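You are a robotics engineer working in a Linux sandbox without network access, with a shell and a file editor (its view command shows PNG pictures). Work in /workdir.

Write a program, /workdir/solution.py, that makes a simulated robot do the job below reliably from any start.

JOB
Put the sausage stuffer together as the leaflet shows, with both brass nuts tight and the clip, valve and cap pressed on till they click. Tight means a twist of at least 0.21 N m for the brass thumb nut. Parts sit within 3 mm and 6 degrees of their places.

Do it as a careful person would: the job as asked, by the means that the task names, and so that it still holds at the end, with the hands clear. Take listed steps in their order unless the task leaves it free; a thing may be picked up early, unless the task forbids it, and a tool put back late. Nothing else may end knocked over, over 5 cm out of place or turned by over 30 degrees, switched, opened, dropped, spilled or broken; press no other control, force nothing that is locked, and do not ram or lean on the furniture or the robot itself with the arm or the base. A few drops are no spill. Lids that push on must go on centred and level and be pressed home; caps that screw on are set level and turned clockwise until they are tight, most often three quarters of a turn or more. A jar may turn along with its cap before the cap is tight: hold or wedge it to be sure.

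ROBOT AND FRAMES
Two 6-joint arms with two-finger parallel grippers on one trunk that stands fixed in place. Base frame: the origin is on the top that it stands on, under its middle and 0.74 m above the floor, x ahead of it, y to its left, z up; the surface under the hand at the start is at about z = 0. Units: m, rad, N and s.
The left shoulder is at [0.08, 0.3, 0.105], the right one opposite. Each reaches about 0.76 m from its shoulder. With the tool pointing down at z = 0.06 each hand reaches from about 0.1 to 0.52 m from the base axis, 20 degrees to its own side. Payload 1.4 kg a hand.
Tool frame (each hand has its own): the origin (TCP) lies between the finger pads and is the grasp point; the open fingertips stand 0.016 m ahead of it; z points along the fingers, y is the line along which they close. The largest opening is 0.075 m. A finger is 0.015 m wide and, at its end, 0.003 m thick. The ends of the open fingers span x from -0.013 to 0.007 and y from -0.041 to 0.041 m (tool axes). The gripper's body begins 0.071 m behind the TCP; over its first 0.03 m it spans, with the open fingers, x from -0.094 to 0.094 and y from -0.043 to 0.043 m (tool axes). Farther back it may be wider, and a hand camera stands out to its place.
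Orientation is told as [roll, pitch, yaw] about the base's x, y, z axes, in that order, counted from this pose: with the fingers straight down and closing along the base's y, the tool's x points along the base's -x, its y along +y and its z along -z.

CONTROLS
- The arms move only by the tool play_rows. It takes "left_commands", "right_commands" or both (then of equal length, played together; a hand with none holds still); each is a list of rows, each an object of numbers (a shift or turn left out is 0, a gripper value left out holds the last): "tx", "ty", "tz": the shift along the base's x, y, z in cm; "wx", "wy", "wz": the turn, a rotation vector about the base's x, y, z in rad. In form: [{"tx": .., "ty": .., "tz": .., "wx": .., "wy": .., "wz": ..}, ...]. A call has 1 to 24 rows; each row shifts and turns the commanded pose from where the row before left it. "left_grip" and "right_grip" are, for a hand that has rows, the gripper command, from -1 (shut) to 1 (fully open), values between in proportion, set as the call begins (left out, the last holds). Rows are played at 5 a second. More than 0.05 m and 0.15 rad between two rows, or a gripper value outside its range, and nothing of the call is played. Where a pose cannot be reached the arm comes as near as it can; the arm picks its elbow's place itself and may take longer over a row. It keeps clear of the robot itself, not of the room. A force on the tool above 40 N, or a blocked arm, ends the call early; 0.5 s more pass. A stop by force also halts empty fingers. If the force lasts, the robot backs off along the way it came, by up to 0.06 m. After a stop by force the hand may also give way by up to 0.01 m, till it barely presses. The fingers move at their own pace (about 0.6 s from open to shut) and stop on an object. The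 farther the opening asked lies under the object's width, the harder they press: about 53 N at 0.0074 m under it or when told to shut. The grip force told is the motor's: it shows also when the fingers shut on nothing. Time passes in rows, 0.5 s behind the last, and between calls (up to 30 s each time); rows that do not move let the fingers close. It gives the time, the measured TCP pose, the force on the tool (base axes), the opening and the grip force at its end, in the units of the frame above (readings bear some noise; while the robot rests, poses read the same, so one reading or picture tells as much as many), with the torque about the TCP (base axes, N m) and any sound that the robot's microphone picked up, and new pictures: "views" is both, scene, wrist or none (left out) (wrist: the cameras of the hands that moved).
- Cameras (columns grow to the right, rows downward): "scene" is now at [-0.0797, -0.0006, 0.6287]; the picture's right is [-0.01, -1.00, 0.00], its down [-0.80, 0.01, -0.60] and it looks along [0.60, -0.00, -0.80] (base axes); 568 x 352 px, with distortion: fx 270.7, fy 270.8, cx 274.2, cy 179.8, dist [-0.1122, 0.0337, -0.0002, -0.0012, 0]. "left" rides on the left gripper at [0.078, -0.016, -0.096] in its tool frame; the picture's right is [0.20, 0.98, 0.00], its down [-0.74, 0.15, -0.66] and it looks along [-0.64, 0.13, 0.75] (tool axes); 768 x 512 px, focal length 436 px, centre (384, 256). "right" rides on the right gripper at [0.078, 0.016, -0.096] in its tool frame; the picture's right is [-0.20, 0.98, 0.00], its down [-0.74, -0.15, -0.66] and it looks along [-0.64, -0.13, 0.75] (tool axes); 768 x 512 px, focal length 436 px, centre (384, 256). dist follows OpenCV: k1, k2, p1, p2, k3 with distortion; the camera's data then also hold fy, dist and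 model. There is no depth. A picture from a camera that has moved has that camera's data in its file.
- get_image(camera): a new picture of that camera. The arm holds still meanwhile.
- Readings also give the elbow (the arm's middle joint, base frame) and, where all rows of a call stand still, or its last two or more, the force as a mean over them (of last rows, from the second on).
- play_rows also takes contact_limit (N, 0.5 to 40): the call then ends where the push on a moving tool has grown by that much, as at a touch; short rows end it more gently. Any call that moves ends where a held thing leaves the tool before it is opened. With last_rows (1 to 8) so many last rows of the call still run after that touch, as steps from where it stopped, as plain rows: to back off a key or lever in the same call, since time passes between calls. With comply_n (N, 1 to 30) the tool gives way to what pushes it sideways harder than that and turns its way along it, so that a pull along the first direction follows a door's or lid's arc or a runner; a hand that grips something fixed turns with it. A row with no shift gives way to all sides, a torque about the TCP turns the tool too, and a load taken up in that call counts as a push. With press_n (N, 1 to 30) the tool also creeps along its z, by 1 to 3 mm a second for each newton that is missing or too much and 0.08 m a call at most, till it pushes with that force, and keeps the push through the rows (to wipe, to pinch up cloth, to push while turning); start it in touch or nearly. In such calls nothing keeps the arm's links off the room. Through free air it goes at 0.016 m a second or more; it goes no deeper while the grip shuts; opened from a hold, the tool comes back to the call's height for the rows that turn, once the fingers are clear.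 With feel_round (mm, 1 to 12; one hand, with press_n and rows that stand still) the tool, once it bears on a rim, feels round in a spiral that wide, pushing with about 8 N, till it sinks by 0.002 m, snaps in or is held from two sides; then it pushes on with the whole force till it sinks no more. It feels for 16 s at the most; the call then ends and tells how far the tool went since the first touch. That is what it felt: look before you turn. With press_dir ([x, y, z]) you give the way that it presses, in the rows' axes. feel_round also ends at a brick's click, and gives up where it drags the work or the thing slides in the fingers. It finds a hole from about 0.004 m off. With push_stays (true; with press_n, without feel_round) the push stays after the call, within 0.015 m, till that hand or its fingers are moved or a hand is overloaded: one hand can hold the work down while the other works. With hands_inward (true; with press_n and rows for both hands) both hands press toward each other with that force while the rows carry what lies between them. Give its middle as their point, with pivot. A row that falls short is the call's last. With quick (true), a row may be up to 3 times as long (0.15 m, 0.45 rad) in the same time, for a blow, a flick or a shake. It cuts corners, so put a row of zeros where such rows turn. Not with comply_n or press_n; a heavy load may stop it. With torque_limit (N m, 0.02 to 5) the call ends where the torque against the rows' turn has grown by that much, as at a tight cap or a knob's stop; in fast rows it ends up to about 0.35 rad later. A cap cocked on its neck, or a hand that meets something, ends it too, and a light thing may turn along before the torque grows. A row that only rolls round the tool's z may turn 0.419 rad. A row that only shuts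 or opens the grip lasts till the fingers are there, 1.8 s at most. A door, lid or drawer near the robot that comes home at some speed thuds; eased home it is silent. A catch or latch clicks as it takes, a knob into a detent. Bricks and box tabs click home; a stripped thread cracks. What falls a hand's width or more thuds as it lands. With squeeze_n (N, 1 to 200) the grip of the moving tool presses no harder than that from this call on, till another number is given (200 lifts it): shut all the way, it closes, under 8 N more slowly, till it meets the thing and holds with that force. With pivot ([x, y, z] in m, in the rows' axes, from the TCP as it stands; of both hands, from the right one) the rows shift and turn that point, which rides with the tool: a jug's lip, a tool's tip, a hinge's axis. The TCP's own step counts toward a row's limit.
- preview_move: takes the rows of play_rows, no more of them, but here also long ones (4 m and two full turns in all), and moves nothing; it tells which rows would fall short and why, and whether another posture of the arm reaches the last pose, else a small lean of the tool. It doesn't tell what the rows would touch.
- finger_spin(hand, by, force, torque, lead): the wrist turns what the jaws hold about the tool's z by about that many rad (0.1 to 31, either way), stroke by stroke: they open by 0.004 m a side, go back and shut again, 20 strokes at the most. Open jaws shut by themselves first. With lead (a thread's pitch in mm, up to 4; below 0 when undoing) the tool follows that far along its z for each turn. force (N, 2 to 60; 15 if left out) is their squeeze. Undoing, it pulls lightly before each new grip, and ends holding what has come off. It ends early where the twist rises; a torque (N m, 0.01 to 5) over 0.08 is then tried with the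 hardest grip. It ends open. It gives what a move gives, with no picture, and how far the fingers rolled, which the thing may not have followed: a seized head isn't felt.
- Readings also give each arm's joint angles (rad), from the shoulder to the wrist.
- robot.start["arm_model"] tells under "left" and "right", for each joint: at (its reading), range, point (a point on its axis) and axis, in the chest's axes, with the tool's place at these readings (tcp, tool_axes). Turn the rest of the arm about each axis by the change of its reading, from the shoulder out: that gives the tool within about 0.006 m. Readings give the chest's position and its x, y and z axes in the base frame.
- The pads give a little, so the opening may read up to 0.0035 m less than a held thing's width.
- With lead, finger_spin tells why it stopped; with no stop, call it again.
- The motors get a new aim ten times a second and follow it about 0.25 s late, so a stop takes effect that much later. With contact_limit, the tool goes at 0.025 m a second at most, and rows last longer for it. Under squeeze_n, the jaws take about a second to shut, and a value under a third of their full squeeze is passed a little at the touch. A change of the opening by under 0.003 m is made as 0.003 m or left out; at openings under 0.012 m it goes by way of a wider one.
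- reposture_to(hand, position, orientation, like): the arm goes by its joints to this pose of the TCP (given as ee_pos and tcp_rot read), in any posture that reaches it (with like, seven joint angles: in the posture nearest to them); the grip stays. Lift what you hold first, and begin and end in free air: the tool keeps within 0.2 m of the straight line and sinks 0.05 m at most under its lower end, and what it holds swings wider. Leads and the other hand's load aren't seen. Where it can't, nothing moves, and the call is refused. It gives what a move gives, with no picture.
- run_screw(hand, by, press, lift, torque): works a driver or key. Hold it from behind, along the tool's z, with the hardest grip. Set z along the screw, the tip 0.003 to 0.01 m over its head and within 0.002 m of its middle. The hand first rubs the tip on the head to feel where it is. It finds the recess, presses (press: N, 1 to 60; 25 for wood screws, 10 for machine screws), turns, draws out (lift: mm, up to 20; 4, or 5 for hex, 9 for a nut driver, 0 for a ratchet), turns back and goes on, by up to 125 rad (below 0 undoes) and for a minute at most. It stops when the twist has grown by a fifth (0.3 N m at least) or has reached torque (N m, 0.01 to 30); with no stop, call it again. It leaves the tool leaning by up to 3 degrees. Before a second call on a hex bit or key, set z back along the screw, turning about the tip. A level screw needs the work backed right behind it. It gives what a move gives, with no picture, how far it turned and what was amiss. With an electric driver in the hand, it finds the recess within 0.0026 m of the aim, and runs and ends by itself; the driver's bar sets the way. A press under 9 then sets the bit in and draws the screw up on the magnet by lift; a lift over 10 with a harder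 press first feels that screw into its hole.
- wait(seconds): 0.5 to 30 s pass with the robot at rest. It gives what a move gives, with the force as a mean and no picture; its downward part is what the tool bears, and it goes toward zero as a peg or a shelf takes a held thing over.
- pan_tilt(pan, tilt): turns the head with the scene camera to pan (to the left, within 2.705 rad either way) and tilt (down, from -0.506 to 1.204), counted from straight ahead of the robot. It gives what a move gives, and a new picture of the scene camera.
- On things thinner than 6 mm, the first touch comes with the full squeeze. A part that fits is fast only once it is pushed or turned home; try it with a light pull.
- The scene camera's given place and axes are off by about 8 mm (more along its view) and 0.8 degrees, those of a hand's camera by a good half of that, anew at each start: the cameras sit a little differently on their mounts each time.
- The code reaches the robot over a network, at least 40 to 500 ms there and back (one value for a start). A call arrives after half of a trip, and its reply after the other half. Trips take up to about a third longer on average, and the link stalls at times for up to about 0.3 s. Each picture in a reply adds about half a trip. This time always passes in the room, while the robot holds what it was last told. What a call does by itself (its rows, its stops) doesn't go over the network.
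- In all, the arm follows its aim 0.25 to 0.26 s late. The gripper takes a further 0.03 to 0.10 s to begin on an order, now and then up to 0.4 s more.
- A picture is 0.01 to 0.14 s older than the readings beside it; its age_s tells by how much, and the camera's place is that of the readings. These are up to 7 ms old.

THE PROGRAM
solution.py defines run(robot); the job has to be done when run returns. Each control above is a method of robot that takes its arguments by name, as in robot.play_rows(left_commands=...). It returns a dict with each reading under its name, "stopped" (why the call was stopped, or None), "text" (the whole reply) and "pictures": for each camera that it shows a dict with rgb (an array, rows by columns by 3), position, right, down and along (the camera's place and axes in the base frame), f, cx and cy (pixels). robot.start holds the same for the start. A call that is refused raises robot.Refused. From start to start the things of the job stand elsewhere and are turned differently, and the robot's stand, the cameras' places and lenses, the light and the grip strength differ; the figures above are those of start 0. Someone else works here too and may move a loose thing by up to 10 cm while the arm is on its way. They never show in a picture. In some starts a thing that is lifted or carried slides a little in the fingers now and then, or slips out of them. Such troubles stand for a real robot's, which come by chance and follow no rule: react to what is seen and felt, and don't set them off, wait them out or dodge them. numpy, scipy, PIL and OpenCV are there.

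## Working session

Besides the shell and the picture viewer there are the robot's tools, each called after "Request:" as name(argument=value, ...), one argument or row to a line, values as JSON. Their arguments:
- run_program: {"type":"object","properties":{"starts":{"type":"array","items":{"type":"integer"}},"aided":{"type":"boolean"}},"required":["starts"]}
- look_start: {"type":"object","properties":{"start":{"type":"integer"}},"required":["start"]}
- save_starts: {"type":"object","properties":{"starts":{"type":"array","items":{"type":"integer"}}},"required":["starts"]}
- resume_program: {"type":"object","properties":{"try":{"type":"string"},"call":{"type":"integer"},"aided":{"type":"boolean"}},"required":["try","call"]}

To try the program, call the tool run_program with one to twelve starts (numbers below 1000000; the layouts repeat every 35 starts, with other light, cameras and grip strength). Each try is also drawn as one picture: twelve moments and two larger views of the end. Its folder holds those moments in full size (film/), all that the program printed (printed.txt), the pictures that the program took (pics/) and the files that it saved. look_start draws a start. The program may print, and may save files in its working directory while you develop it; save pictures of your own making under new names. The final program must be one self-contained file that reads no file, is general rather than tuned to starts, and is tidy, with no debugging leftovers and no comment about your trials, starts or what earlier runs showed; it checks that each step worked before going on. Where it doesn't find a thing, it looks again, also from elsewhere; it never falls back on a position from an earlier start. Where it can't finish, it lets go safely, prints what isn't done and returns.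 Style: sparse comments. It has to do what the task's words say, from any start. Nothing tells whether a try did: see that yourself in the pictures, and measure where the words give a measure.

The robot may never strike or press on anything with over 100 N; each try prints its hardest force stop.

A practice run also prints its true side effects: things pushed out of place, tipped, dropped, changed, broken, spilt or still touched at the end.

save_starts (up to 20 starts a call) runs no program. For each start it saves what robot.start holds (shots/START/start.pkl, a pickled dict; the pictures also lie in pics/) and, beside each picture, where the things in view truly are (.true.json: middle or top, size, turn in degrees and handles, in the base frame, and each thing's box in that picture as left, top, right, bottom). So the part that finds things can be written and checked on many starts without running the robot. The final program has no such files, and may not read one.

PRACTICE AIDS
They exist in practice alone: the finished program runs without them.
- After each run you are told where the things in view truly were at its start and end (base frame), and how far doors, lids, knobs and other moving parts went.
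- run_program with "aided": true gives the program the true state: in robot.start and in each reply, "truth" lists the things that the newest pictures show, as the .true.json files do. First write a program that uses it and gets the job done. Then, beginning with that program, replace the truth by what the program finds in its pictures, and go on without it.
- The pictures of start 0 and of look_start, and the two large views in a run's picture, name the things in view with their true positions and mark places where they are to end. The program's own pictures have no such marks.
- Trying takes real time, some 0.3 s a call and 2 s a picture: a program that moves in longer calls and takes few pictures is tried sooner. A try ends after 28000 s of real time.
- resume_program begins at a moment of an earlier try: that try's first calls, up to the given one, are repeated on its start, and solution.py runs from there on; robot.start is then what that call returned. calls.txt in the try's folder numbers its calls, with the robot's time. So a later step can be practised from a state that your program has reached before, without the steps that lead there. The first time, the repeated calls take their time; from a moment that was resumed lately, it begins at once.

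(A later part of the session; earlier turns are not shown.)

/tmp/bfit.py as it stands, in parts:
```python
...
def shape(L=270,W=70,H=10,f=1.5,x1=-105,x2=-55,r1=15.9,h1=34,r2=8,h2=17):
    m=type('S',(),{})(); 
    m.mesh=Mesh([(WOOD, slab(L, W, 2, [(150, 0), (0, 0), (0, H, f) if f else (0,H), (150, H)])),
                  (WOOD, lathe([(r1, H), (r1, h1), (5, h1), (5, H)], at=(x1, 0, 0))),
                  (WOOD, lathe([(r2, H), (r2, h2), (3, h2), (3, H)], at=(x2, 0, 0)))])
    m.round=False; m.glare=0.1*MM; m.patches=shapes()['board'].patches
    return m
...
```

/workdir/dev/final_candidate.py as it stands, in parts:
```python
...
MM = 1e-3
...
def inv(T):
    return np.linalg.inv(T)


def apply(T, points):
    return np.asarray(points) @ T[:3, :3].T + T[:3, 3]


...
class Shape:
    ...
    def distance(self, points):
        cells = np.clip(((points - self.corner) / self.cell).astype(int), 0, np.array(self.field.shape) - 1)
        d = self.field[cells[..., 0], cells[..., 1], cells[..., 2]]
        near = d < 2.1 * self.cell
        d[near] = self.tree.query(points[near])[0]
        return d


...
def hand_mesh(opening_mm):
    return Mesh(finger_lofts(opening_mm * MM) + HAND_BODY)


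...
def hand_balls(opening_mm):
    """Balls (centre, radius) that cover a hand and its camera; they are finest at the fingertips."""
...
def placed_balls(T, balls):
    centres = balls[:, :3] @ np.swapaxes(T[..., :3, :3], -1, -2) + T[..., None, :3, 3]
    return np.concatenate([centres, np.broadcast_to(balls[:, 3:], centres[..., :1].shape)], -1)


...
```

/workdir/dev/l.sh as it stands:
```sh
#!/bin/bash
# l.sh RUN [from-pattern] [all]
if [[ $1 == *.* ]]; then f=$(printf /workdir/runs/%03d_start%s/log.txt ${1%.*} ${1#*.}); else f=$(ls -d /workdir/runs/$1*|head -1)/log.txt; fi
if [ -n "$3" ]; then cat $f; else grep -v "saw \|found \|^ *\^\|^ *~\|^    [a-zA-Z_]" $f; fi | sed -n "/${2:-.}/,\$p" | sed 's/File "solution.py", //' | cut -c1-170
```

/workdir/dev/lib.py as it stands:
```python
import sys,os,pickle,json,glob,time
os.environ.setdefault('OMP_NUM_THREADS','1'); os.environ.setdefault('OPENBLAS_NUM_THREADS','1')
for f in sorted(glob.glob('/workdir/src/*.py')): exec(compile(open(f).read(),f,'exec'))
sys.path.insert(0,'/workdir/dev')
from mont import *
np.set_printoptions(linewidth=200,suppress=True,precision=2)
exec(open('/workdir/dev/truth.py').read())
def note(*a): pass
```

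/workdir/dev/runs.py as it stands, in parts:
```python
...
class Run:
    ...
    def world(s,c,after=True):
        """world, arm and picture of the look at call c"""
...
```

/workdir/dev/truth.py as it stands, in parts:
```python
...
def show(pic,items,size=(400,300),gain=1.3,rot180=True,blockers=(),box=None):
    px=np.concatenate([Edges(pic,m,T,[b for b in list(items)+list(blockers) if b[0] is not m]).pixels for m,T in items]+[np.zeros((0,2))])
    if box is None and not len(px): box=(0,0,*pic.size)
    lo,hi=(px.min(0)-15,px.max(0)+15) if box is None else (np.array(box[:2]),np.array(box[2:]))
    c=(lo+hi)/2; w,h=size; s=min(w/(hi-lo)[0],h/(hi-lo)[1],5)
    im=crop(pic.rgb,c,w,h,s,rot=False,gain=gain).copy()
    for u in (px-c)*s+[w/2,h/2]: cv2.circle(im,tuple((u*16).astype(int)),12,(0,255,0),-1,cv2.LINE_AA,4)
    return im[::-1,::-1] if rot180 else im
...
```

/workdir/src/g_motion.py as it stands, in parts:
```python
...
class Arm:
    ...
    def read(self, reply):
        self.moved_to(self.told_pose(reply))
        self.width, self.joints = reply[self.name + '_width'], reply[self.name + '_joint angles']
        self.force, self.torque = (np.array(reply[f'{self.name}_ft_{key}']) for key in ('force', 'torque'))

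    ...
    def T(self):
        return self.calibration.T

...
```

Request:
run_program(
  starts=[420,421,422,415,388,389,390,391,392,393,394,395],
)

```text
start 420: the program ran to its end; ended at 2754 s after 1385 calls; force stops 0; side effects: none; picture: runs/045_start420/film.png
truly, at the start (base frame, m): stuffer frame middle [0.425, 0.046, 0.086], turned -2.0 degrees; drip pan middle [0.255, 0.012, 0.007], turned -5.0 degrees; filled barrel middle [0.467, 0.246, 0.048], turned -77.0 degrees; stuffing horn middle [0.379, 0.367, 0.012], turned -93.0 degrees; piston middle [0.237, 0.126, 0.018], turned 121.0 degrees; gear yoke middle [0.262, -0.166, 0.023], turned -84.0 degrees; toothed rod middle [0.438, -0.12, 0.075], turned -90.0 degrees; crank middle [0.324, -0.339, 0.01], turned -69.0 degrees; horn clip middle [0.311, 0.419, 0.009], turned -173.0 degrees; air valve middle [0.5, -0.181, 0.007], turned -84.0 degrees; brass thumb nut middle [0.537, -0.255, 0.009], turned 56.0 degrees; brass thumb nut middle [0.363, -0.104, 0.009], turned 28.0 degrees; rod cap middle [0.361, -0.167, 0.011], turned 161.0 degrees; parts board middle [0.438, -0.225, 0.017], turned -90.0 degrees; drying arm middle [0.398, -0.497, 0.019], turned -90.0 degrees; drying arm middle [0.438, -0.497, 0.019], turned -90.0 degrees
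truly, at the end (base frame, m): stuffer frame middle [0.425, 0.046, 0.086], turned -2.0 degrees; drip pan middle [0.423, -0.023, 0.022], turned -2.0 degrees; filled barrel middle [0.427, 0.085, 0.063], turned -1.0 degrees; stuffing horn middle [0.425, 0.004, 0.037], turned -1.0 degrees; piston middle [0.427, 0.092, 0.106], turned -1.0 degrees; gear yoke middle [0.426, 0.069, 0.168], turned -2.0 degrees; toothed rod middle [0.427, 0.092, 0.165], turned -61.0 degrees; crank middle [0.298, -0.154, 0.01], turned 0.0 degrees; horn clip middle [0.426, 0.044, 0.056], turned -2.0 degrees; brass thumb nut middle [0.357, 0.094, 0.164], turned 77.0 degrees; brass thumb nut middle [0.497, 0.089, 0.164], turned 25.0 degrees; rod cap middle [0.427, 0.092, 0.23], turned -140.0 degrees; drying arm middle [0.278, -0.497, 0.019], turned -90.0 degrees; drying arm middle [0.318, -0.497, 0.019], turned -90.0 degrees; drying arm middle [0.358, -0.497, 0.019], turned -90.0 degrees; broccoli rabe bundle middle [0.323, 0.555, 0.026], turned -20.0 degrees
survey 272s 15 views
Not done, as the part would not stay on its seat: crank
calls 1385 robot 2753s real 4940s cpu 443s MB 571

start 421: the program ran to its end; ended at 1844 s after 1066 calls; force stops 0; side effects: none; picture: runs/045_start421/film.png
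truly, at the start (base frame, m): stuffer frame middle [0.414, 0.062, 0.086], turned -85.0 degrees; drip pan middle [0.587, 0.326, 0.007], turned 42.0 degrees; filled barrel middle [0.466, 0.231, 0.048], turned -95.0 degrees; stuffing horn middle [0.263, 0.274, 0.012], turned -125.0 degrees; piston middle [0.164, 0.119, 0.018], turned -39.0 degrees; gear yoke middle [0.196, -0.159, 0.023], turned 34.0 degrees; toothed rod middle [0.438, -0.12, 0.075], turned -90.0 degrees; crank middle [0.281, -0.315, 0.01], turned -68.0 degrees; horn clip middle [0.433, 0.352, 0.009], turned -28.0 degrees; air valve middle [0.351, -0.122, 0.007], turned 109.0 degrees; brass thumb nut middle [0.544, -0.247, 0.009], turned 35.0 degrees; brass thumb nut middle [0.389, -0.255, 0.012], turned 126.0 degrees; rod cap middle [0.357, -0.329, 0.011], turned 79.0 degrees; parts board middle [0.438, -0.225, 0.017], turned -90.0 degrees; drying arm middle [0.398, -0.497, 0.019], turned -90.0 degrees; drying arm middle [0.438, -0.497, 0.019], turned -90.0 degrees
truly, at the end (base frame, m): stuffer frame middle [0.414, 0.062, 0.086], turned -85.0 degrees; drip pan middle [0.345, 0.055, 0.022], turned 95.0 degrees; filled barrel middle [0.45, 0.066, 0.063], turned -84.0 degrees; stuffing horn middle [0.37, 0.056, 0.037], turned -83.0 degrees; piston middle [0.458, 0.067, 0.106], turned -79.0 degrees; gear yoke middle [0.436, 0.064, 0.168], turned -84.0 degrees; toothed rod middle [0.459, 0.067, 0.165], turned -85.0 degrees; crank middle [0.387, 0.008, 0.17], turned -85.0 degrees; horn clip middle [0.409, 0.061, 0.056], turned -84.0 degrees; air valve middle [0.463, 0.043, 0.111], turned -161.0 degrees; brass thumb nut middle [0.452, 0.136, 0.164], turned -8.0 degrees; brass thumb nut middle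 [0.465, -0.003, 0.164], turned -174.0 degrees; rod cap middle [0.459, 0.067, 0.23], turned 71.0 degrees; drying arm middle [0.318, -0.497, 0.019], turned -90.0 degrees; drying arm middle [0.278, -0.497, 0.019], turned -90.0 degrees; drying arm middle [0.358, -0.497, 0.019], turned -90.0 degrees
survey 232s 14 views
calls 1066 robot 1844s real 3733s cpu 333s MB 561

start 422: the program ran to its end; ended at 757 s after 381 calls; force stops 0; side effects: none; picture: runs/045_start422/film.png
truly, at the start (base frame, m): stuffer frame middle [0.373, 0.139, 0.086], turned -90.0 degrees; drip pan middle [0.193, 0.186, 0.007], turned 72.0 degrees; filled barrel middle [0.35, 0.322, 0.048], turned -86.0 degrees; stuffing horn middle [0.183, 0.357, 0.012], turned -106.0 degrees; piston middle [0.435, 0.456, 0.018], turned 3.0 degrees; gear yoke middle [0.235, -0.037, 0.023], turned -166.0 degrees; toothed rod middle [0.438, -0.02, 0.075], turned -90.0 degrees; crank middle [0.335, -0.241, 0.01], turned -12.0 degrees; horn clip middle [0.148, 0.466, 0.009], turned -54.0 degrees; air valve middle [0.512, -0.229, 0.007], turned -81.0 degrees; brass thumb nut middle [0.377, -0.022, 0.009], turned -69.0 degrees; brass thumb nut middle [0.345, -0.138, 0.009], turned -150.0 degrees; rod cap middle [0.639, -0.167, 0.011], turned 132.0 degrees; drying arm middle [0.398, -0.397, 0.019], turned -90.0 degrees; drying arm middle [0.438, -0.397, 0.019], turned -90.0 degrees; drying arm middle [0.358, -0.397, 0.019], turned -90.0 degrees
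truly, at the end (base frame, m): stuffer frame middle [0.373, 0.139, 0.086], turned -90.0 degrees; drip pan middle [0.303, 0.139, 0.022], turned 90.0 degrees; filled barrel middle [0.41, 0.139, 0.063], turned -89.0 degrees; stuffing horn middle [0.183, 0.357, 0.012], turned -106.0 degrees; piston middle [0.435, 0.456, 0.018], turned 3.0 degrees; gear yoke middle [0.235, -0.037, 0.023], turned -166.0 degrees; toothed rod middle [0.438, -0.02, 0.075], turned -90.0 degrees; crank middle [0.335, -0.241, 0.01], turned -12.0 degrees; horn clip middle [0.148, 0.466, 0.009], turned -54.0 degrees; air valve middle [0.512, -0.229, 0.007], turned -81.0 degrees; brass thumb nut middle [0.377, -0.022, 0.009], turned -69.0 degrees; brass thumb nut middle [0.345, -0.138, 0.009], turned -150.0 degrees; rod cap middle [0.639, -0.167, 0.011], turned 132.0 degrees; drying arm middle [0.278, -0.397, 0.019], turned -90.0 degrees; drying arm middle [0.318, -0.397, 0.019], turned -90.0 degrees; drying arm middle [0.358, -0.397, 0.019], turned -90.0 degrees
survey 333s 21 views
Not done, as there is no way to take the horn: horn, clip, piston, valve, yoke, first nut, second nut, rod, cap, crank
calls 381 robot 757s real 1364s cpu 210s MB 561

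start 415: the program ran to its end; ended at 1851 s after 1063 calls; force stops 0; side effects: none; picture: runs/045_start415/film.png
truly, at the start (base frame, m): stuffer frame middle [0.368, 0.14, 0.086], turned -81.0 degrees; drip pan middle [0.078, 0.444, 0.007], turned 57.0 degrees; filled barrel middle [0.379, 0.309, 0.048], turned -178.0 degrees; piston middle [0.499, 0.452, 0.018], turned -61.0 degrees; gear yoke middle [0.264, -0.065, 0.023], turned 9.0 degrees; toothed rod middle [0.42, -0.044, 0.075], turned -85.0 degrees; crank middle [0.225, -0.208, 0.01], turned 12.0 degrees; horn clip middle [0.298, 0.357, 0.009], turned -124.0 degrees; air valve middle [0.415, -0.216, 0.017], turned -6.0 degrees; brass thumb nut middle [0.532, -0.12, 0.009], turned -150.0 degrees; brass thumb nut middle [0.462, -0.189, 0.019], turned -74.0 degrees; rod cap middle [0.351, -0.166, 0.011], turned 103.0 degrees; drying arm middle [0.398, -0.397, 0.019], turned -90.0 degrees; drying arm middle [0.438, -0.397, 0.019], turned -90.0 degrees; drying arm middle [0.358, -0.397, 0.019], turned -90.0 degrees; dowel rest middle [0.378, -0.397, 0.009], turned -90.0 degrees
truly, at the end (base frame, m): stuffer frame middle [0.368, 0.14, 0.086], turned -81.0 degrees; drip pan middle [0.299, 0.128, 0.022], turned -81.0 degrees; filled barrel middle [0.406, 0.146, 0.063], turned -82.0 degrees; stuffing horn middle [0.325, 0.134, 0.037], turned -82.0 degrees; piston middle [0.412, 0.147, 0.106], turned -83.0 degrees; gear yoke middle [0.389, 0.142, 0.168], turned -81.0 degrees; toothed rod middle [0.412, 0.147, 0.165], turned -96.0 degrees; crank middle [0.344, 0.083, 0.17], turned -81.0 degrees; horn clip middle [0.365, 0.14, 0.056], turned -82.0 degrees; air valve middle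 [0.415, 0.122, 0.111], turned -159.0 degrees; brass thumb nut middle [0.423, 0.078, 0.164], turned 172.0 degrees; brass thumb nut middle [0.401, 0.216, 0.164], turned -39.0 degrees; rod cap middle [0.412, 0.147, 0.23], turned 98.0 degrees; drying arm middle [0.318, -0.397, 0.019], turned -90.0 degrees; drying arm middle [0.278, -0.397, 0.019], turned -90.0 degrees; drying arm middle [0.358, -0.397, 0.019], turned -90.0 degrees
survey 360s 25 views
calls 1063 robot 1851s real 3693s cpu 329s MB 396

start 388: the program ran to its end; ended at 1590 s after 767 calls; force stops 0; side effects: none; picture: runs/045_start388/film.png
truly, at the start (base frame, m): stuffer frame middle [0.411, 0.058, 0.086], turned -92.0 degrees; drip pan middle [0.311, 0.224, 0.007], turned -118.0 degrees; filled barrel middle [0.43, 0.242, 0.048], turned -123.0 degrees; stuffing horn middle [0.27, 0.318, 0.012], turned -111.0 degrees; piston middle [0.29, 0.42, 0.018], turned -160.0 degrees; gear yoke middle [0.147, 0.025, 0.023], turned -68.0 degrees; toothed rod middle [0.432, -0.118, 0.075], turned -92.0 degrees; crank middle [0.323, -0.106, 0.01], turned -104.0 degrees; horn clip middle [0.131, 0.183, 0.009], turned 159.0 degrees; air valve middle [0.419, -0.38, 0.007], turned 142.0 degrees; brass thumb nut middle [0.231, -0.152, 0.009], turned 43.0 degrees; brass thumb nut middle [0.433, -0.227, 0.019], turned 25.0 degrees; rod cap middle [0.503, -0.238, 0.011], turned -83.0 degrees; parts board middle [0.428, -0.223, 0.017], turned -92.0 degrees; drying arm middle [0.398, -0.497, 0.019], turned -90.0 degrees; drying arm middle [0.438, -0.497, 0.019], turned -90.0 degrees
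truly, at the end (base frame, m): stuffer frame middle [0.411, 0.058, 0.086], turned -92.0 degrees; drip pan middle [0.342, 0.061, 0.022], turned -92.0 degrees; filled barrel middle [0.448, 0.056, 0.063], turned -94.0 degrees; stuffing horn middle [0.27, 0.318, 0.012], turned -111.0 degrees; piston middle [0.29, 0.42, 0.018], turned -160.0 degrees; gear yoke middle [0.147, 0.025, 0.023], turned -68.0 degrees; toothed rod middle [0.432, -0.118, 0.075], turned -92.0 degrees; crank middle [0.323, -0.106, 0.01], turned -104.0 degrees; horn clip middle [0.131, 0.183, 0.009], turned 159.0 degrees; air valve middle [0.419, -0.38, 0.007], turned 142.0 degrees; brass thumb nut middle [0.231, -0.152, 0.009], turned 43.0 degrees; brass thumb nut middle [0.433, -0.227, 0.019], turned 25.0 degrees; rod cap middle [0.503, -0.238, 0.011], turned -83.0 degrees; drying arm middle [0.278, -0.497, 0.019], turned -90.0 degrees; drying arm middle [0.318, -0.497, 0.019], turned -90.0 degrees; drying arm middle [0.358, -0.497, 0.019], turned -90.0 degrees
survey 800s 47 views valve:NONE
Not done, as there is no way to take the horn: horn, clip, piston, valve, yoke, first nut, second nut, rod, cap, crank
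calls 767 robot 1590s real 2350s cpu 250s MB 392

start 389: the program ran to its end; ended at 1998 s after 1154 calls; force stops 0; side effects: none; picture: runs/045_start389/film.png
truly, at the start (base frame, m): stuffer frame middle [0.392, -0.001, 0.086], turned -94.0 degrees; drip pan middle [0.15, 0.009, 0.007], turned 165.0 degrees; filled barrel middle [0.289, 0.162, 0.048], turned -76.0 degrees; stuffing horn middle [0.294, 0.276, 0.012], turned -83.0 degrees; piston middle [0.457, 0.228, 0.018], turned -133.0 degrees; gear yoke middle [0.221, -0.245, 0.023], turned 11.0 degrees; toothed rod middle [0.478, -0.172, 0.075], turned -93.0 degrees; crank middle [0.234, -0.389, 0.01], turned -52.0 degrees; horn clip middle [0.342, 0.364, 0.009], turned -17.0 degrees; air valve middle [0.237, -0.014, 0.007], turned -128.0 degrees; brass thumb nut middle [0.389, -0.192, 0.009], turned -144.0 degrees; brass thumb nut middle [0.435, -0.328, 0.019], turned -169.0 degrees; rod cap middle [0.389, -0.136, 0.011], turned 74.0 degrees; parts board middle [0.472, -0.277, 0.017], turned -93.0 degrees; broccoli rabe bundle middle [0.393, 0.505, 0.026], turned 50.0 degrees; drying arm middle [0.398, -0.547, 0.019], turned -90.0 degrees
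truly, at the end (base frame, m): stuffer frame middle [0.392, -0.001, 0.086], turned -94.0 degrees; drip pan middle [0.322, 0.004, 0.022], turned 87.0 degrees; filled barrel middle [0.429, -0.003, 0.063], turned -93.0 degrees; stuffing horn middle [0.347, 0.001, 0.037], turned -93.0 degrees; piston middle [0.436, -0.003, 0.106], turned -94.0 degrees; gear yoke middle [0.413, -0.002, 0.168], turned -94.0 degrees; toothed rod middle [0.436, -0.003, 0.165], turned -96.0 degrees; crank middle [0.356, -0.049, 0.17], turned -94.0 degrees; horn clip middle [0.387, -0.001, 0.056], turned -93.0 degrees; air valve middle [0.434, -0.028, 0.111], turned -168.0 degrees; brass thumb nut middle [0.442, 0.066, 0.164], turned -153.0 degrees; brass thumb nut middle [0.432, -0.074, 0.164], turned 177.0 degrees; rod cap middle [0.436, -0.003, 0.23], turned 19.0 degrees; broccoli rabe bundle middle [0.323, 0.505, 0.026], turned -20.0 degrees; broccoli rabe bundle middle [0.253, 0.505, 0.026], turned -90.0 degrees; broccoli rabe bundle middle [0.393, 0.505, 0.026], turned 50.0 degrees
survey 434s 26 views
calls 1154 robot 1998s real 3834s cpu 392s MB 562

start 390: the program ran to its end; ended at 2293 s after 1291 calls; force stops 0; side effects: none; picture: runs/045_start390/film.png
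truly, at the start (base frame, m): stuffer frame middle [0.39, -0.047, 0.086], turned -90.0 degrees; drip pan middle [0.126, -0.08, 0.007], turned 173.0 degrees; filled barrel middle [0.469, 0.15, 0.048], turned -73.0 degrees; stuffing horn middle [0.208, 0.207, 0.012], turned -57.0 degrees; piston middle [0.405, 0.268, 0.018], turned -160.0 degrees; gear yoke middle [0.228, -0.24, 0.023], turned 156.0 degrees; toothed rod middle [0.438, -0.22, 0.075], turned -90.0 degrees; crank middle [0.329, -0.385, 0.01], turned 3.0 degrees; horn clip middle [0.204, 0.047, 0.009], turned 18.0 degrees; air valve middle [0.456, -0.349, 0.017], turned 125.0 degrees; brass thumb nut middle [0.535, -0.259, 0.009], turned 178.0 degrees; brass thumb nut middle [0.603, -0.351, 0.009], turned 6.0 degrees; rod cap middle [0.357, -0.231, 0.011], turned 12.0 degrees; parts board middle [0.438, -0.325, 0.017], turned -90.0 degrees; broccoli rabe bundle middle [0.393, 0.455, 0.026], turned 50.0 degrees; broccoli rabe bundle middle [0.323, 0.455, 0.026], turned -20.0 degrees
truly, at the end (base frame, m): stuffer frame middle [0.39, -0.047, 0.086], turned -91.0 degrees; drip pan middle [0.32, -0.047, 0.022], turned 90.0 degrees; filled barrel middle [0.429, -0.047, 0.063], turned -90.0 degrees; stuffing horn middle [0.347, -0.048, 0.037], turned -89.0 degrees; piston middle [0.435, -0.047, 0.106], turned -92.0 degrees; gear yoke middle [0.412, -0.047, 0.168], turned -91.0 degrees; toothed rod middle [0.435, -0.047, 0.165], turned -90.0 degrees; crank middle [0.358, -0.097, 0.17], turned -91.0 degrees; horn clip middle [0.387, -0.048, 0.056], turned -90.0 degrees; air valve middle [0.434, -0.072, 0.111], turned -178.0 degrees; brass thumb nut middle [0.434, -0.117, 0.164], turned 144.0 degrees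; brass thumb nut middle [0.436, 0.023, 0.164], turned -6.0 degrees; rod cap middle [0.435, -0.047, 0.23], turned -62.0 degrees; broccoli rabe bundle middle [0.323, 0.455, 0.026], turned -20.0 degrees; broccoli rabe bundle middle [0.253, 0.455, 0.026], turned -90.0 degrees; broccoli rabe bundle middle [0.393, 0.455, 0.026], turned 50.0 degrees
survey 254s 16 views
calls 1291 robot 2293s real 4581s cpu 428s MB 433

start 391: the program ran to its end; ended at 1908 s after 929 calls; force stops 0; side effects: none; picture: runs/045_start391/film.png
truly, at the start (base frame, m): stuffer frame middle [0.375, 0.16, 0.086], turned -83.0 degrees; drip pan middle [0.164, 0.153, 0.007], turned 104.0 degrees; filled barrel middle [0.384, 0.334, 0.048], turned -102.0 degrees; piston middle [0.177, 0.298, 0.018], turned -82.0 degrees; gear yoke middle [0.295, -0.062, 0.023], turned 87.0 degrees; toothed rod middle [0.427, -0.003, 0.075], turned -92.0 degrees; crank middle [0.151, -0.172, 0.01], turned -135.0 degrees; air valve middle [0.445, -0.198, 0.017], turned 151.0 degrees; brass thumb nut middle [0.499, -0.023, 0.009], turned -178.0 degrees; brass thumb nut middle [0.544, -0.179, 0.009], turned 103.0 degrees; rod cap middle [0.499, -0.147, 0.011], turned 9.0 degrees; drying arm middle [0.398, -0.397, 0.019], turned -90.0 degrees; drying arm middle [0.438, -0.397, 0.019], turned -90.0 degrees; drying arm middle [0.358, -0.397, 0.019], turned -90.0 degrees; dowel rest middle [0.378, -0.397, 0.009], turned -90.0 degrees; drying arm middle [0.478, -0.397, 0.019], turned -90.0 degrees
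truly, at the end (base frame, m): stuffer frame middle [0.375, 0.16, 0.086], turned -83.0 degrees; drip pan middle [0.305, 0.152, 0.022], turned 96.0 degrees; filled barrel middle [0.414, 0.165, 0.063], turned -82.0 degrees; stuffing horn middle [0.333, 0.153, 0.037], turned -81.0 degrees; piston middle [0.42, 0.165, 0.106], turned -80.0 degrees; gear yoke middle [0.396, 0.163, 0.168], turned -83.0 degrees; toothed rod middle [0.263, -0.064, 0.006], turned -150.0 degrees; crank middle [0.151, -0.172, 0.01], turned -135.0 degrees; horn clip middle [0.372, 0.159, 0.056], turned 98.0 degrees; air valve middle [0.424, 0.141, 0.112], turned -177.0 degrees; brass thumb nut middle [0.428, 0.096, 0.172], turned 178.0 degrees; brass thumb nut middle [0.411, 0.235, 0.164], turned -139.0 degrees; rod cap middle [0.499, -0.147, 0.011], turned 9.0 degrees; drying arm middle [0.278, -0.397, 0.019], turned -90.0 degrees; drying arm middle [0.318, -0.397, 0.019], turned -90.0 degrees; drying arm middle [0.358, -0.397, 0.019], turned -90.0 degrees
survey 342s 18 views
Not done, as a pose is out of reach: second nut, rod, cap, crank
calls 929 robot 1908s real 3581s cpu 464s MB 411

start 392: the program ran to its end; ended at 2079 s after 1068 calls; force stops 0; side effects: none; picture: runs/045_start392/film.png
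truly, at the start (base frame, m): stuffer frame middle [0.355, 0.04, 0.086], turned -89.0 degrees; drip pan middle [0.447, 0.432, 0.007], turned -35.0 degrees; filled barrel middle [0.37, 0.215, 0.048], turned -103.0 degrees; stuffing horn middle [0.399, 0.345, 0.012], turned -73.0 degrees; piston middle [0.157, 0.311, 0.018], turned -91.0 degrees; gear yoke middle [0.202, -0.179, 0.023], turned 167.0 degrees; toothed rod middle [0.454, -0.112, 0.075], turned -89.0 degrees; crank middle [0.289, -0.34, 0.01], turned 60.0 degrees; horn clip middle [0.253, 0.245, 0.009], turned -37.0 degrees; air valve middle [0.504, -0.229, 0.01], turned 65.0 degrees; brass thumb nut middle [0.561, -0.221, 0.009], turned -25.0 degrees; brass thumb nut middle [0.338, -0.225, 0.009], turned 8.0 degrees; rod cap middle [0.368, -0.149, 0.011], turned -148.0 degrees; parts board middle [0.456, -0.217, 0.017], turned -89.0 degrees; drying arm middle [0.398, -0.497, 0.019], turned -90.0 degrees; drying arm middle [0.438, -0.497, 0.019], turned -90.0 degrees
truly, at the end (base frame, m): stuffer frame middle [0.355, 0.04, 0.086], turned -88.0 degrees; drip pan middle [0.285, 0.037, 0.022], turned -88.0 degrees; filled barrel middle [0.393, 0.041, 0.063], turned -87.0 degrees; stuffing horn middle [0.311, 0.037, 0.037], turned -87.0 degrees; piston middle [0.399, 0.041, 0.106], turned -87.0 degrees; gear yoke middle [0.377, 0.04, 0.168], turned -89.0 degrees; toothed rod middle [0.399, 0.041, 0.165], turned -58.0 degrees; crank middle [0.324, -0.012, 0.17], turned -89.0 degrees; horn clip middle [0.351, 0.039, 0.056], turned -88.0 degrees; air valve middle [0.401, 0.016, 0.111], turned -1.0 degrees; brass thumb nut middle [0.398, 0.111, 0.164], turned 2.0 degrees; brass thumb nut middle [0.402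, -0.029, 0.164], turned 21.0 degrees; rod cap middle [0.4, 0.041, 0.23], turned 172.0 degrees; drying arm middle [0.278, -0.497, 0.019], turned -90.0 degrees; drying arm middle [0.318, -0.497, 0.019], turned -90.0 degrees; drying arm middle [0.358, -0.497, 0.019], turned -90.0 degrees
survey 208s 13 views
calls 1068 robot 2079s real 4135s cpu 349s MB 403

start 393: the program ran to its end; ended at 714 s after 412 calls; force stops 0; side effects: none; picture: runs/045_start393/film.png
truly, at the start (base frame, m): stuffer frame middle [0.388, 0.151, 0.086], turned -86.0 degrees; drip pan middle [0.188, 0.153, 0.007], turned 174.0 degrees; filled barrel middle [0.322, 0.317, 0.048], turned 179.0 degrees; piston middle [0.497, 0.453, 0.018], turned -26.0 degrees; gear yoke middle [0.25, -0.066, 0.023], turned 87.0 degrees; toothed rod middle [0.461, -0.011, 0.075], turned -93.0 degrees; crank middle [0.296, -0.241, 0.01], turned -22.0 degrees; horn clip middle [0.231, 0.236, 0.009], turned 20.0 degrees; air valve middle [0.437, -0.165, 0.017], turned -62.0 degrees; brass thumb nut middle [0.383, -0.117, 0.009], turned -62.0 degrees; brass thumb nut middle [0.384, -0.224, 0.009], turned -92.0 degrees; rod cap middle [0.543, -0.226, 0.011], turned -169.0 degrees; drying arm middle [0.398, -0.397, 0.019], turned -90.0 degrees; drying arm middle [0.438, -0.397, 0.019], turned -90.0 degrees; drying arm middle [0.358, -0.397, 0.019], turned -90.0 degrees; dowel rest middle [0.378, -0.397, 0.009], turned -90.0 degrees
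truly, at the end (base frame, m): stuffer frame middle [0.388, 0.151, 0.086], turned -86.0 degrees; drip pan middle [0.319, 0.147, 0.022], turned 94.0 degrees; filled barrel middle [0.427, 0.153, 0.063], turned -88.0 degrees; stuffing horn middle [0.186, 0.359, 0.012], turned -53.0 degrees; piston middle [0.497, 0.453, 0.018], turned -26.0 degrees; gear yoke middle [0.25, -0.066, 0.023], turned 87.0 degrees; toothed rod middle [0.461, -0.011, 0.075], turned -93.0 degrees; crank middle [0.296, -0.241, 0.01], turned -22.0 degrees; horn clip middle [0.231, 0.236, 0.009], turned 20.0 degrees; air valve middle [0.437, -0.165, 0.017], turned -62.0 degrees; brass thumb nut middle [0.383, -0.117, 0.009], turned -62.0 degrees; brass thumb nut middle [0.384, -0.224, 0.009], turned -92.0 degrees; rod cap middle [0.543, -0.226, 0.011], turned -169.0 degrees; drying arm middle [0.278, -0.397, 0.019], turned -90.0 degrees; drying arm middle [0.318, -0.397, 0.019], turned -90.0 degrees; drying arm middle [0.358, -0.397, 0.019], turned -90.0 degrees
survey 204s 12 views
Not done, as there is no way to take the horn: horn, clip, piston, valve, yoke, first nut, second nut, rod, cap, crank
calls 412 robot 714s real 1341s cpu 199s MB 361

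start 394: the program ran to its end; ended at 1998 s after 1169 calls; force stops 0; side effects: none; picture: runs/045_start394/film.png
truly, at the start (base frame, m): stuffer frame middle [0.401, -0.036, 0.086], turned -91.0 degrees; drip pan middle [0.155, 0.016, 0.007], turned 147.0 degrees; filled barrel middle [0.463, 0.134, 0.048], turned -108.0 degrees; stuffing horn middle [0.393, 0.282, 0.012], turned -57.0 degrees; piston middle [0.617, 0.2, 0.018], turned 6.0 degrees; gear yoke middle [0.211, -0.249, 0.023], turned -82.0 degrees; toothed rod middle [0.433, -0.264, 0.075], turned -91.0 degrees; crank middle [0.322, -0.415, 0.01], turned -71.0 degrees; horn clip middle [0.169, 0.233, 0.009], turned -3.0 degrees; air valve middle [0.365, -0.179, 0.007], turned -93.0 degrees; brass thumb nut middle [0.522, -0.358, 0.009], turned 83.0 degrees; brass thumb nut middle [0.628, -0.397, 0.009], turned -165.0 degrees; rod cap middle [0.506, -0.286, 0.011], turned -112.0 degrees; parts board middle [0.43, -0.369, 0.017], turned -92.0 degrees; broccoli rabe bundle middle [0.393, 0.455, 0.026], turned 50.0 degrees; broccoli rabe bundle middle [0.323, 0.455, 0.026], turned -20.0 degrees
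truly, at the end (base frame, m): stuffer frame middle [0.401, -0.036, 0.086], turned -91.0 degrees; drip pan middle [0.331, -0.035, 0.022], turned 89.0 degrees; filled barrel middle [0.44, -0.036, 0.063], turned -92.0 degrees; stuffing horn middle [0.359, -0.033, 0.037], turned -92.0 degrees; piston middle [0.446, -0.036, 0.106], turned -91.0 degrees; gear yoke middle [0.422, -0.036, 0.167], turned -91.0 degrees; toothed rod middle [0.446, -0.036, 0.165], turned -3.0 degrees; crank middle [0.368, -0.086, 0.17], turned -91.0 degrees; horn clip middle [0.398, -0.035, 0.056], turned -92.0 degrees; air valve middle [0.446, -0.06, 0.111], turned 161.0 degrees; brass thumb nut middle [0.447, 0.033, 0.164], turned 161.0 degrees; brass thumb nut middle [0.445, -0.107, 0.164], turned 162.0 degrees; rod cap middle [0.446, -0.036, 0.23], turned -48.0 degrees; broccoli rabe bundle middle [0.323, 0.455, 0.026], turned -20.0 degrees; broccoli rabe bundle middle [0.253, 0.455, 0.026], turned -90.0 degrees; broccoli rabe bundle middle [0.393, 0.455, 0.026], turned 50.0 degrees
survey 272s 18 views
calls 1169 robot 1998s real 4062s cpu 388s MB 423

start 395: the program ran to its end; ended at 1948 s after 1076 calls; force stops 0; side effects: none; picture: runs/045_start395/film.png
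truly, at the start (base frame, m): stuffer frame middle [0.378, -0.05, 0.086], turned -90.0 degrees; drip pan middle [0.118, 0.016, 0.007], turned -167.0 degrees; filled barrel middle [0.322, 0.117, 0.048], turned 35.0 degrees; stuffing horn middle [0.31, 0.226, 0.012], turned -104.0 degrees; piston middle [0.448, 0.278, 0.018], turned -79.0 degrees; gear yoke middle [0.279, -0.282, 0.023], turned 86.0 degrees; toothed rod middle [0.443, -0.226, 0.075], turned -90.0 degrees; horn clip middle [0.423, 0.19, 0.009], turned 3.0 degrees; air valve middle [0.364, -0.343, 0.007], turned 21.0 degrees; brass thumb nut middle [0.559, -0.473, 0.009], turned 123.0 degrees; brass thumb nut middle [0.512, -0.158, 0.009], turned -90.0 degrees; rod cap middle [0.43, -0.167, 0.011], turned 147.0 degrees; parts board middle [0.443, -0.331, 0.017], turned -90.0 degrees; broccoli rabe bundle middle [0.393, 0.455, 0.026], turned 50.0 degrees; broccoli rabe bundle middle [0.323, 0.455, 0.026], turned -20.0 degrees; serving board middle [0.323, 0.525, 0.006], turned -90.0 degrees
truly, at the end (base frame, m): stuffer frame middle [0.378, -0.05, 0.086], turned -90.0 degrees; drip pan middle [0.309, -0.05, 0.022], turned -90.0 degrees; filled barrel middle [0.416, -0.05, 0.063], turned -89.0 degrees; stuffing horn middle [0.335, -0.051, 0.037], turned -89.0 degrees; piston middle [0.423, -0.05, 0.106], turned -85.0 degrees; gear yoke middle [0.4, -0.05, 0.168], turned -89.0 degrees; toothed rod middle [0.422, -0.05, 0.165], turned -15.0 degrees; crank middle [0.346, -0.101, 0.17], turned -89.0 degrees; horn clip middle [0.375, -0.051, 0.056], turned 92.0 degrees; air valve middle [0.425, -0.074, 0.111], turned 177.0 degrees; brass thumb nut middle [0.423, -0.12, 0.164], turned 120.0 degrees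; brass thumb nut middle [0.423, 0.02, 0.164], turned -143.0 degrees; rod cap middle [0.422, -0.05, 0.23], turned 78.0 degrees; broccoli rabe bundle middle [0.323, 0.455, 0.026], turned -20.0 degrees; broccoli rabe bundle middle [0.253, 0.455, 0.026], turned -90.0 degrees; broccoli rabe bundle middle [0.393, 0.455, 0.026], turned 50.0 degrees
survey 246s 15 views
calls 1076 robot 1948s real 3974s cpu 397s MB 561
```

```bash
cd /workdir; dev/l.sh 44.386 "= horn" | grep -n "slid\|probe" | head -4; cat > /tmp/a.py <<'E'
exec(open('/workdir/dev/runs.py').read())
R=Run('44.386')
c=[int(m[1]) for m in re.finditer(r'#(\d+) \d+s slid',open(R.d+'/log.txt').read().split('===== horn')[1])][0]
w,arm,pic=R.world(c); a=[x for x in w.arms if x.held][0]; b=w['barrel']
balls=placed_balls(a.T[None],hand_balls(a.gap_mm))[0]
d=b.shape.distance(apply(inv(b.T),balls[:,:3]))-balls[:,3]
for k in np.argsort(d)[:5]: print(d[k]/MM,hand_balls(a.gap_mm)[k]/MM,apply(inv(b.T),balls[k,:3])/MM)
im=show(pic,[(hand_mesh(a.gap_mm),inv(arm.camera.T)@a.T),(b.shape.mesh,inv(arm.camera.T)@b.T)],(1100,740),1.8,False,[],(0,0,768,512))
cv2.imwrite('/tmp/m.png',im[...,::-1])
E
python3 /tmp/a.py
```

```text
12:#263 526s probe False in by 5.77
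15:#267 531s slid True
18:#271 535s slid True
43:#298 573s slid True
3.590170156210661 [-43.11 -11.73 -32.29   2.  ] [ 12.81 -44.6   92.57]
4.714183371514082 [-42.64  10.54 -34.14   2.  ] [ -9.46 -45.19  94.3 ]
5.499999832361937 [-43.11  16.89 -32.29   2.  ] [-15.81 -43.99  92.75]
7.013878181576729 [-36.13  15.03 -24.07   2.  ] [-14.09 -47.88  82.67]
7.499999832361937 [-13.6   10.     9.01   0.  ] [ -9.54 -58.23  43.95]
```

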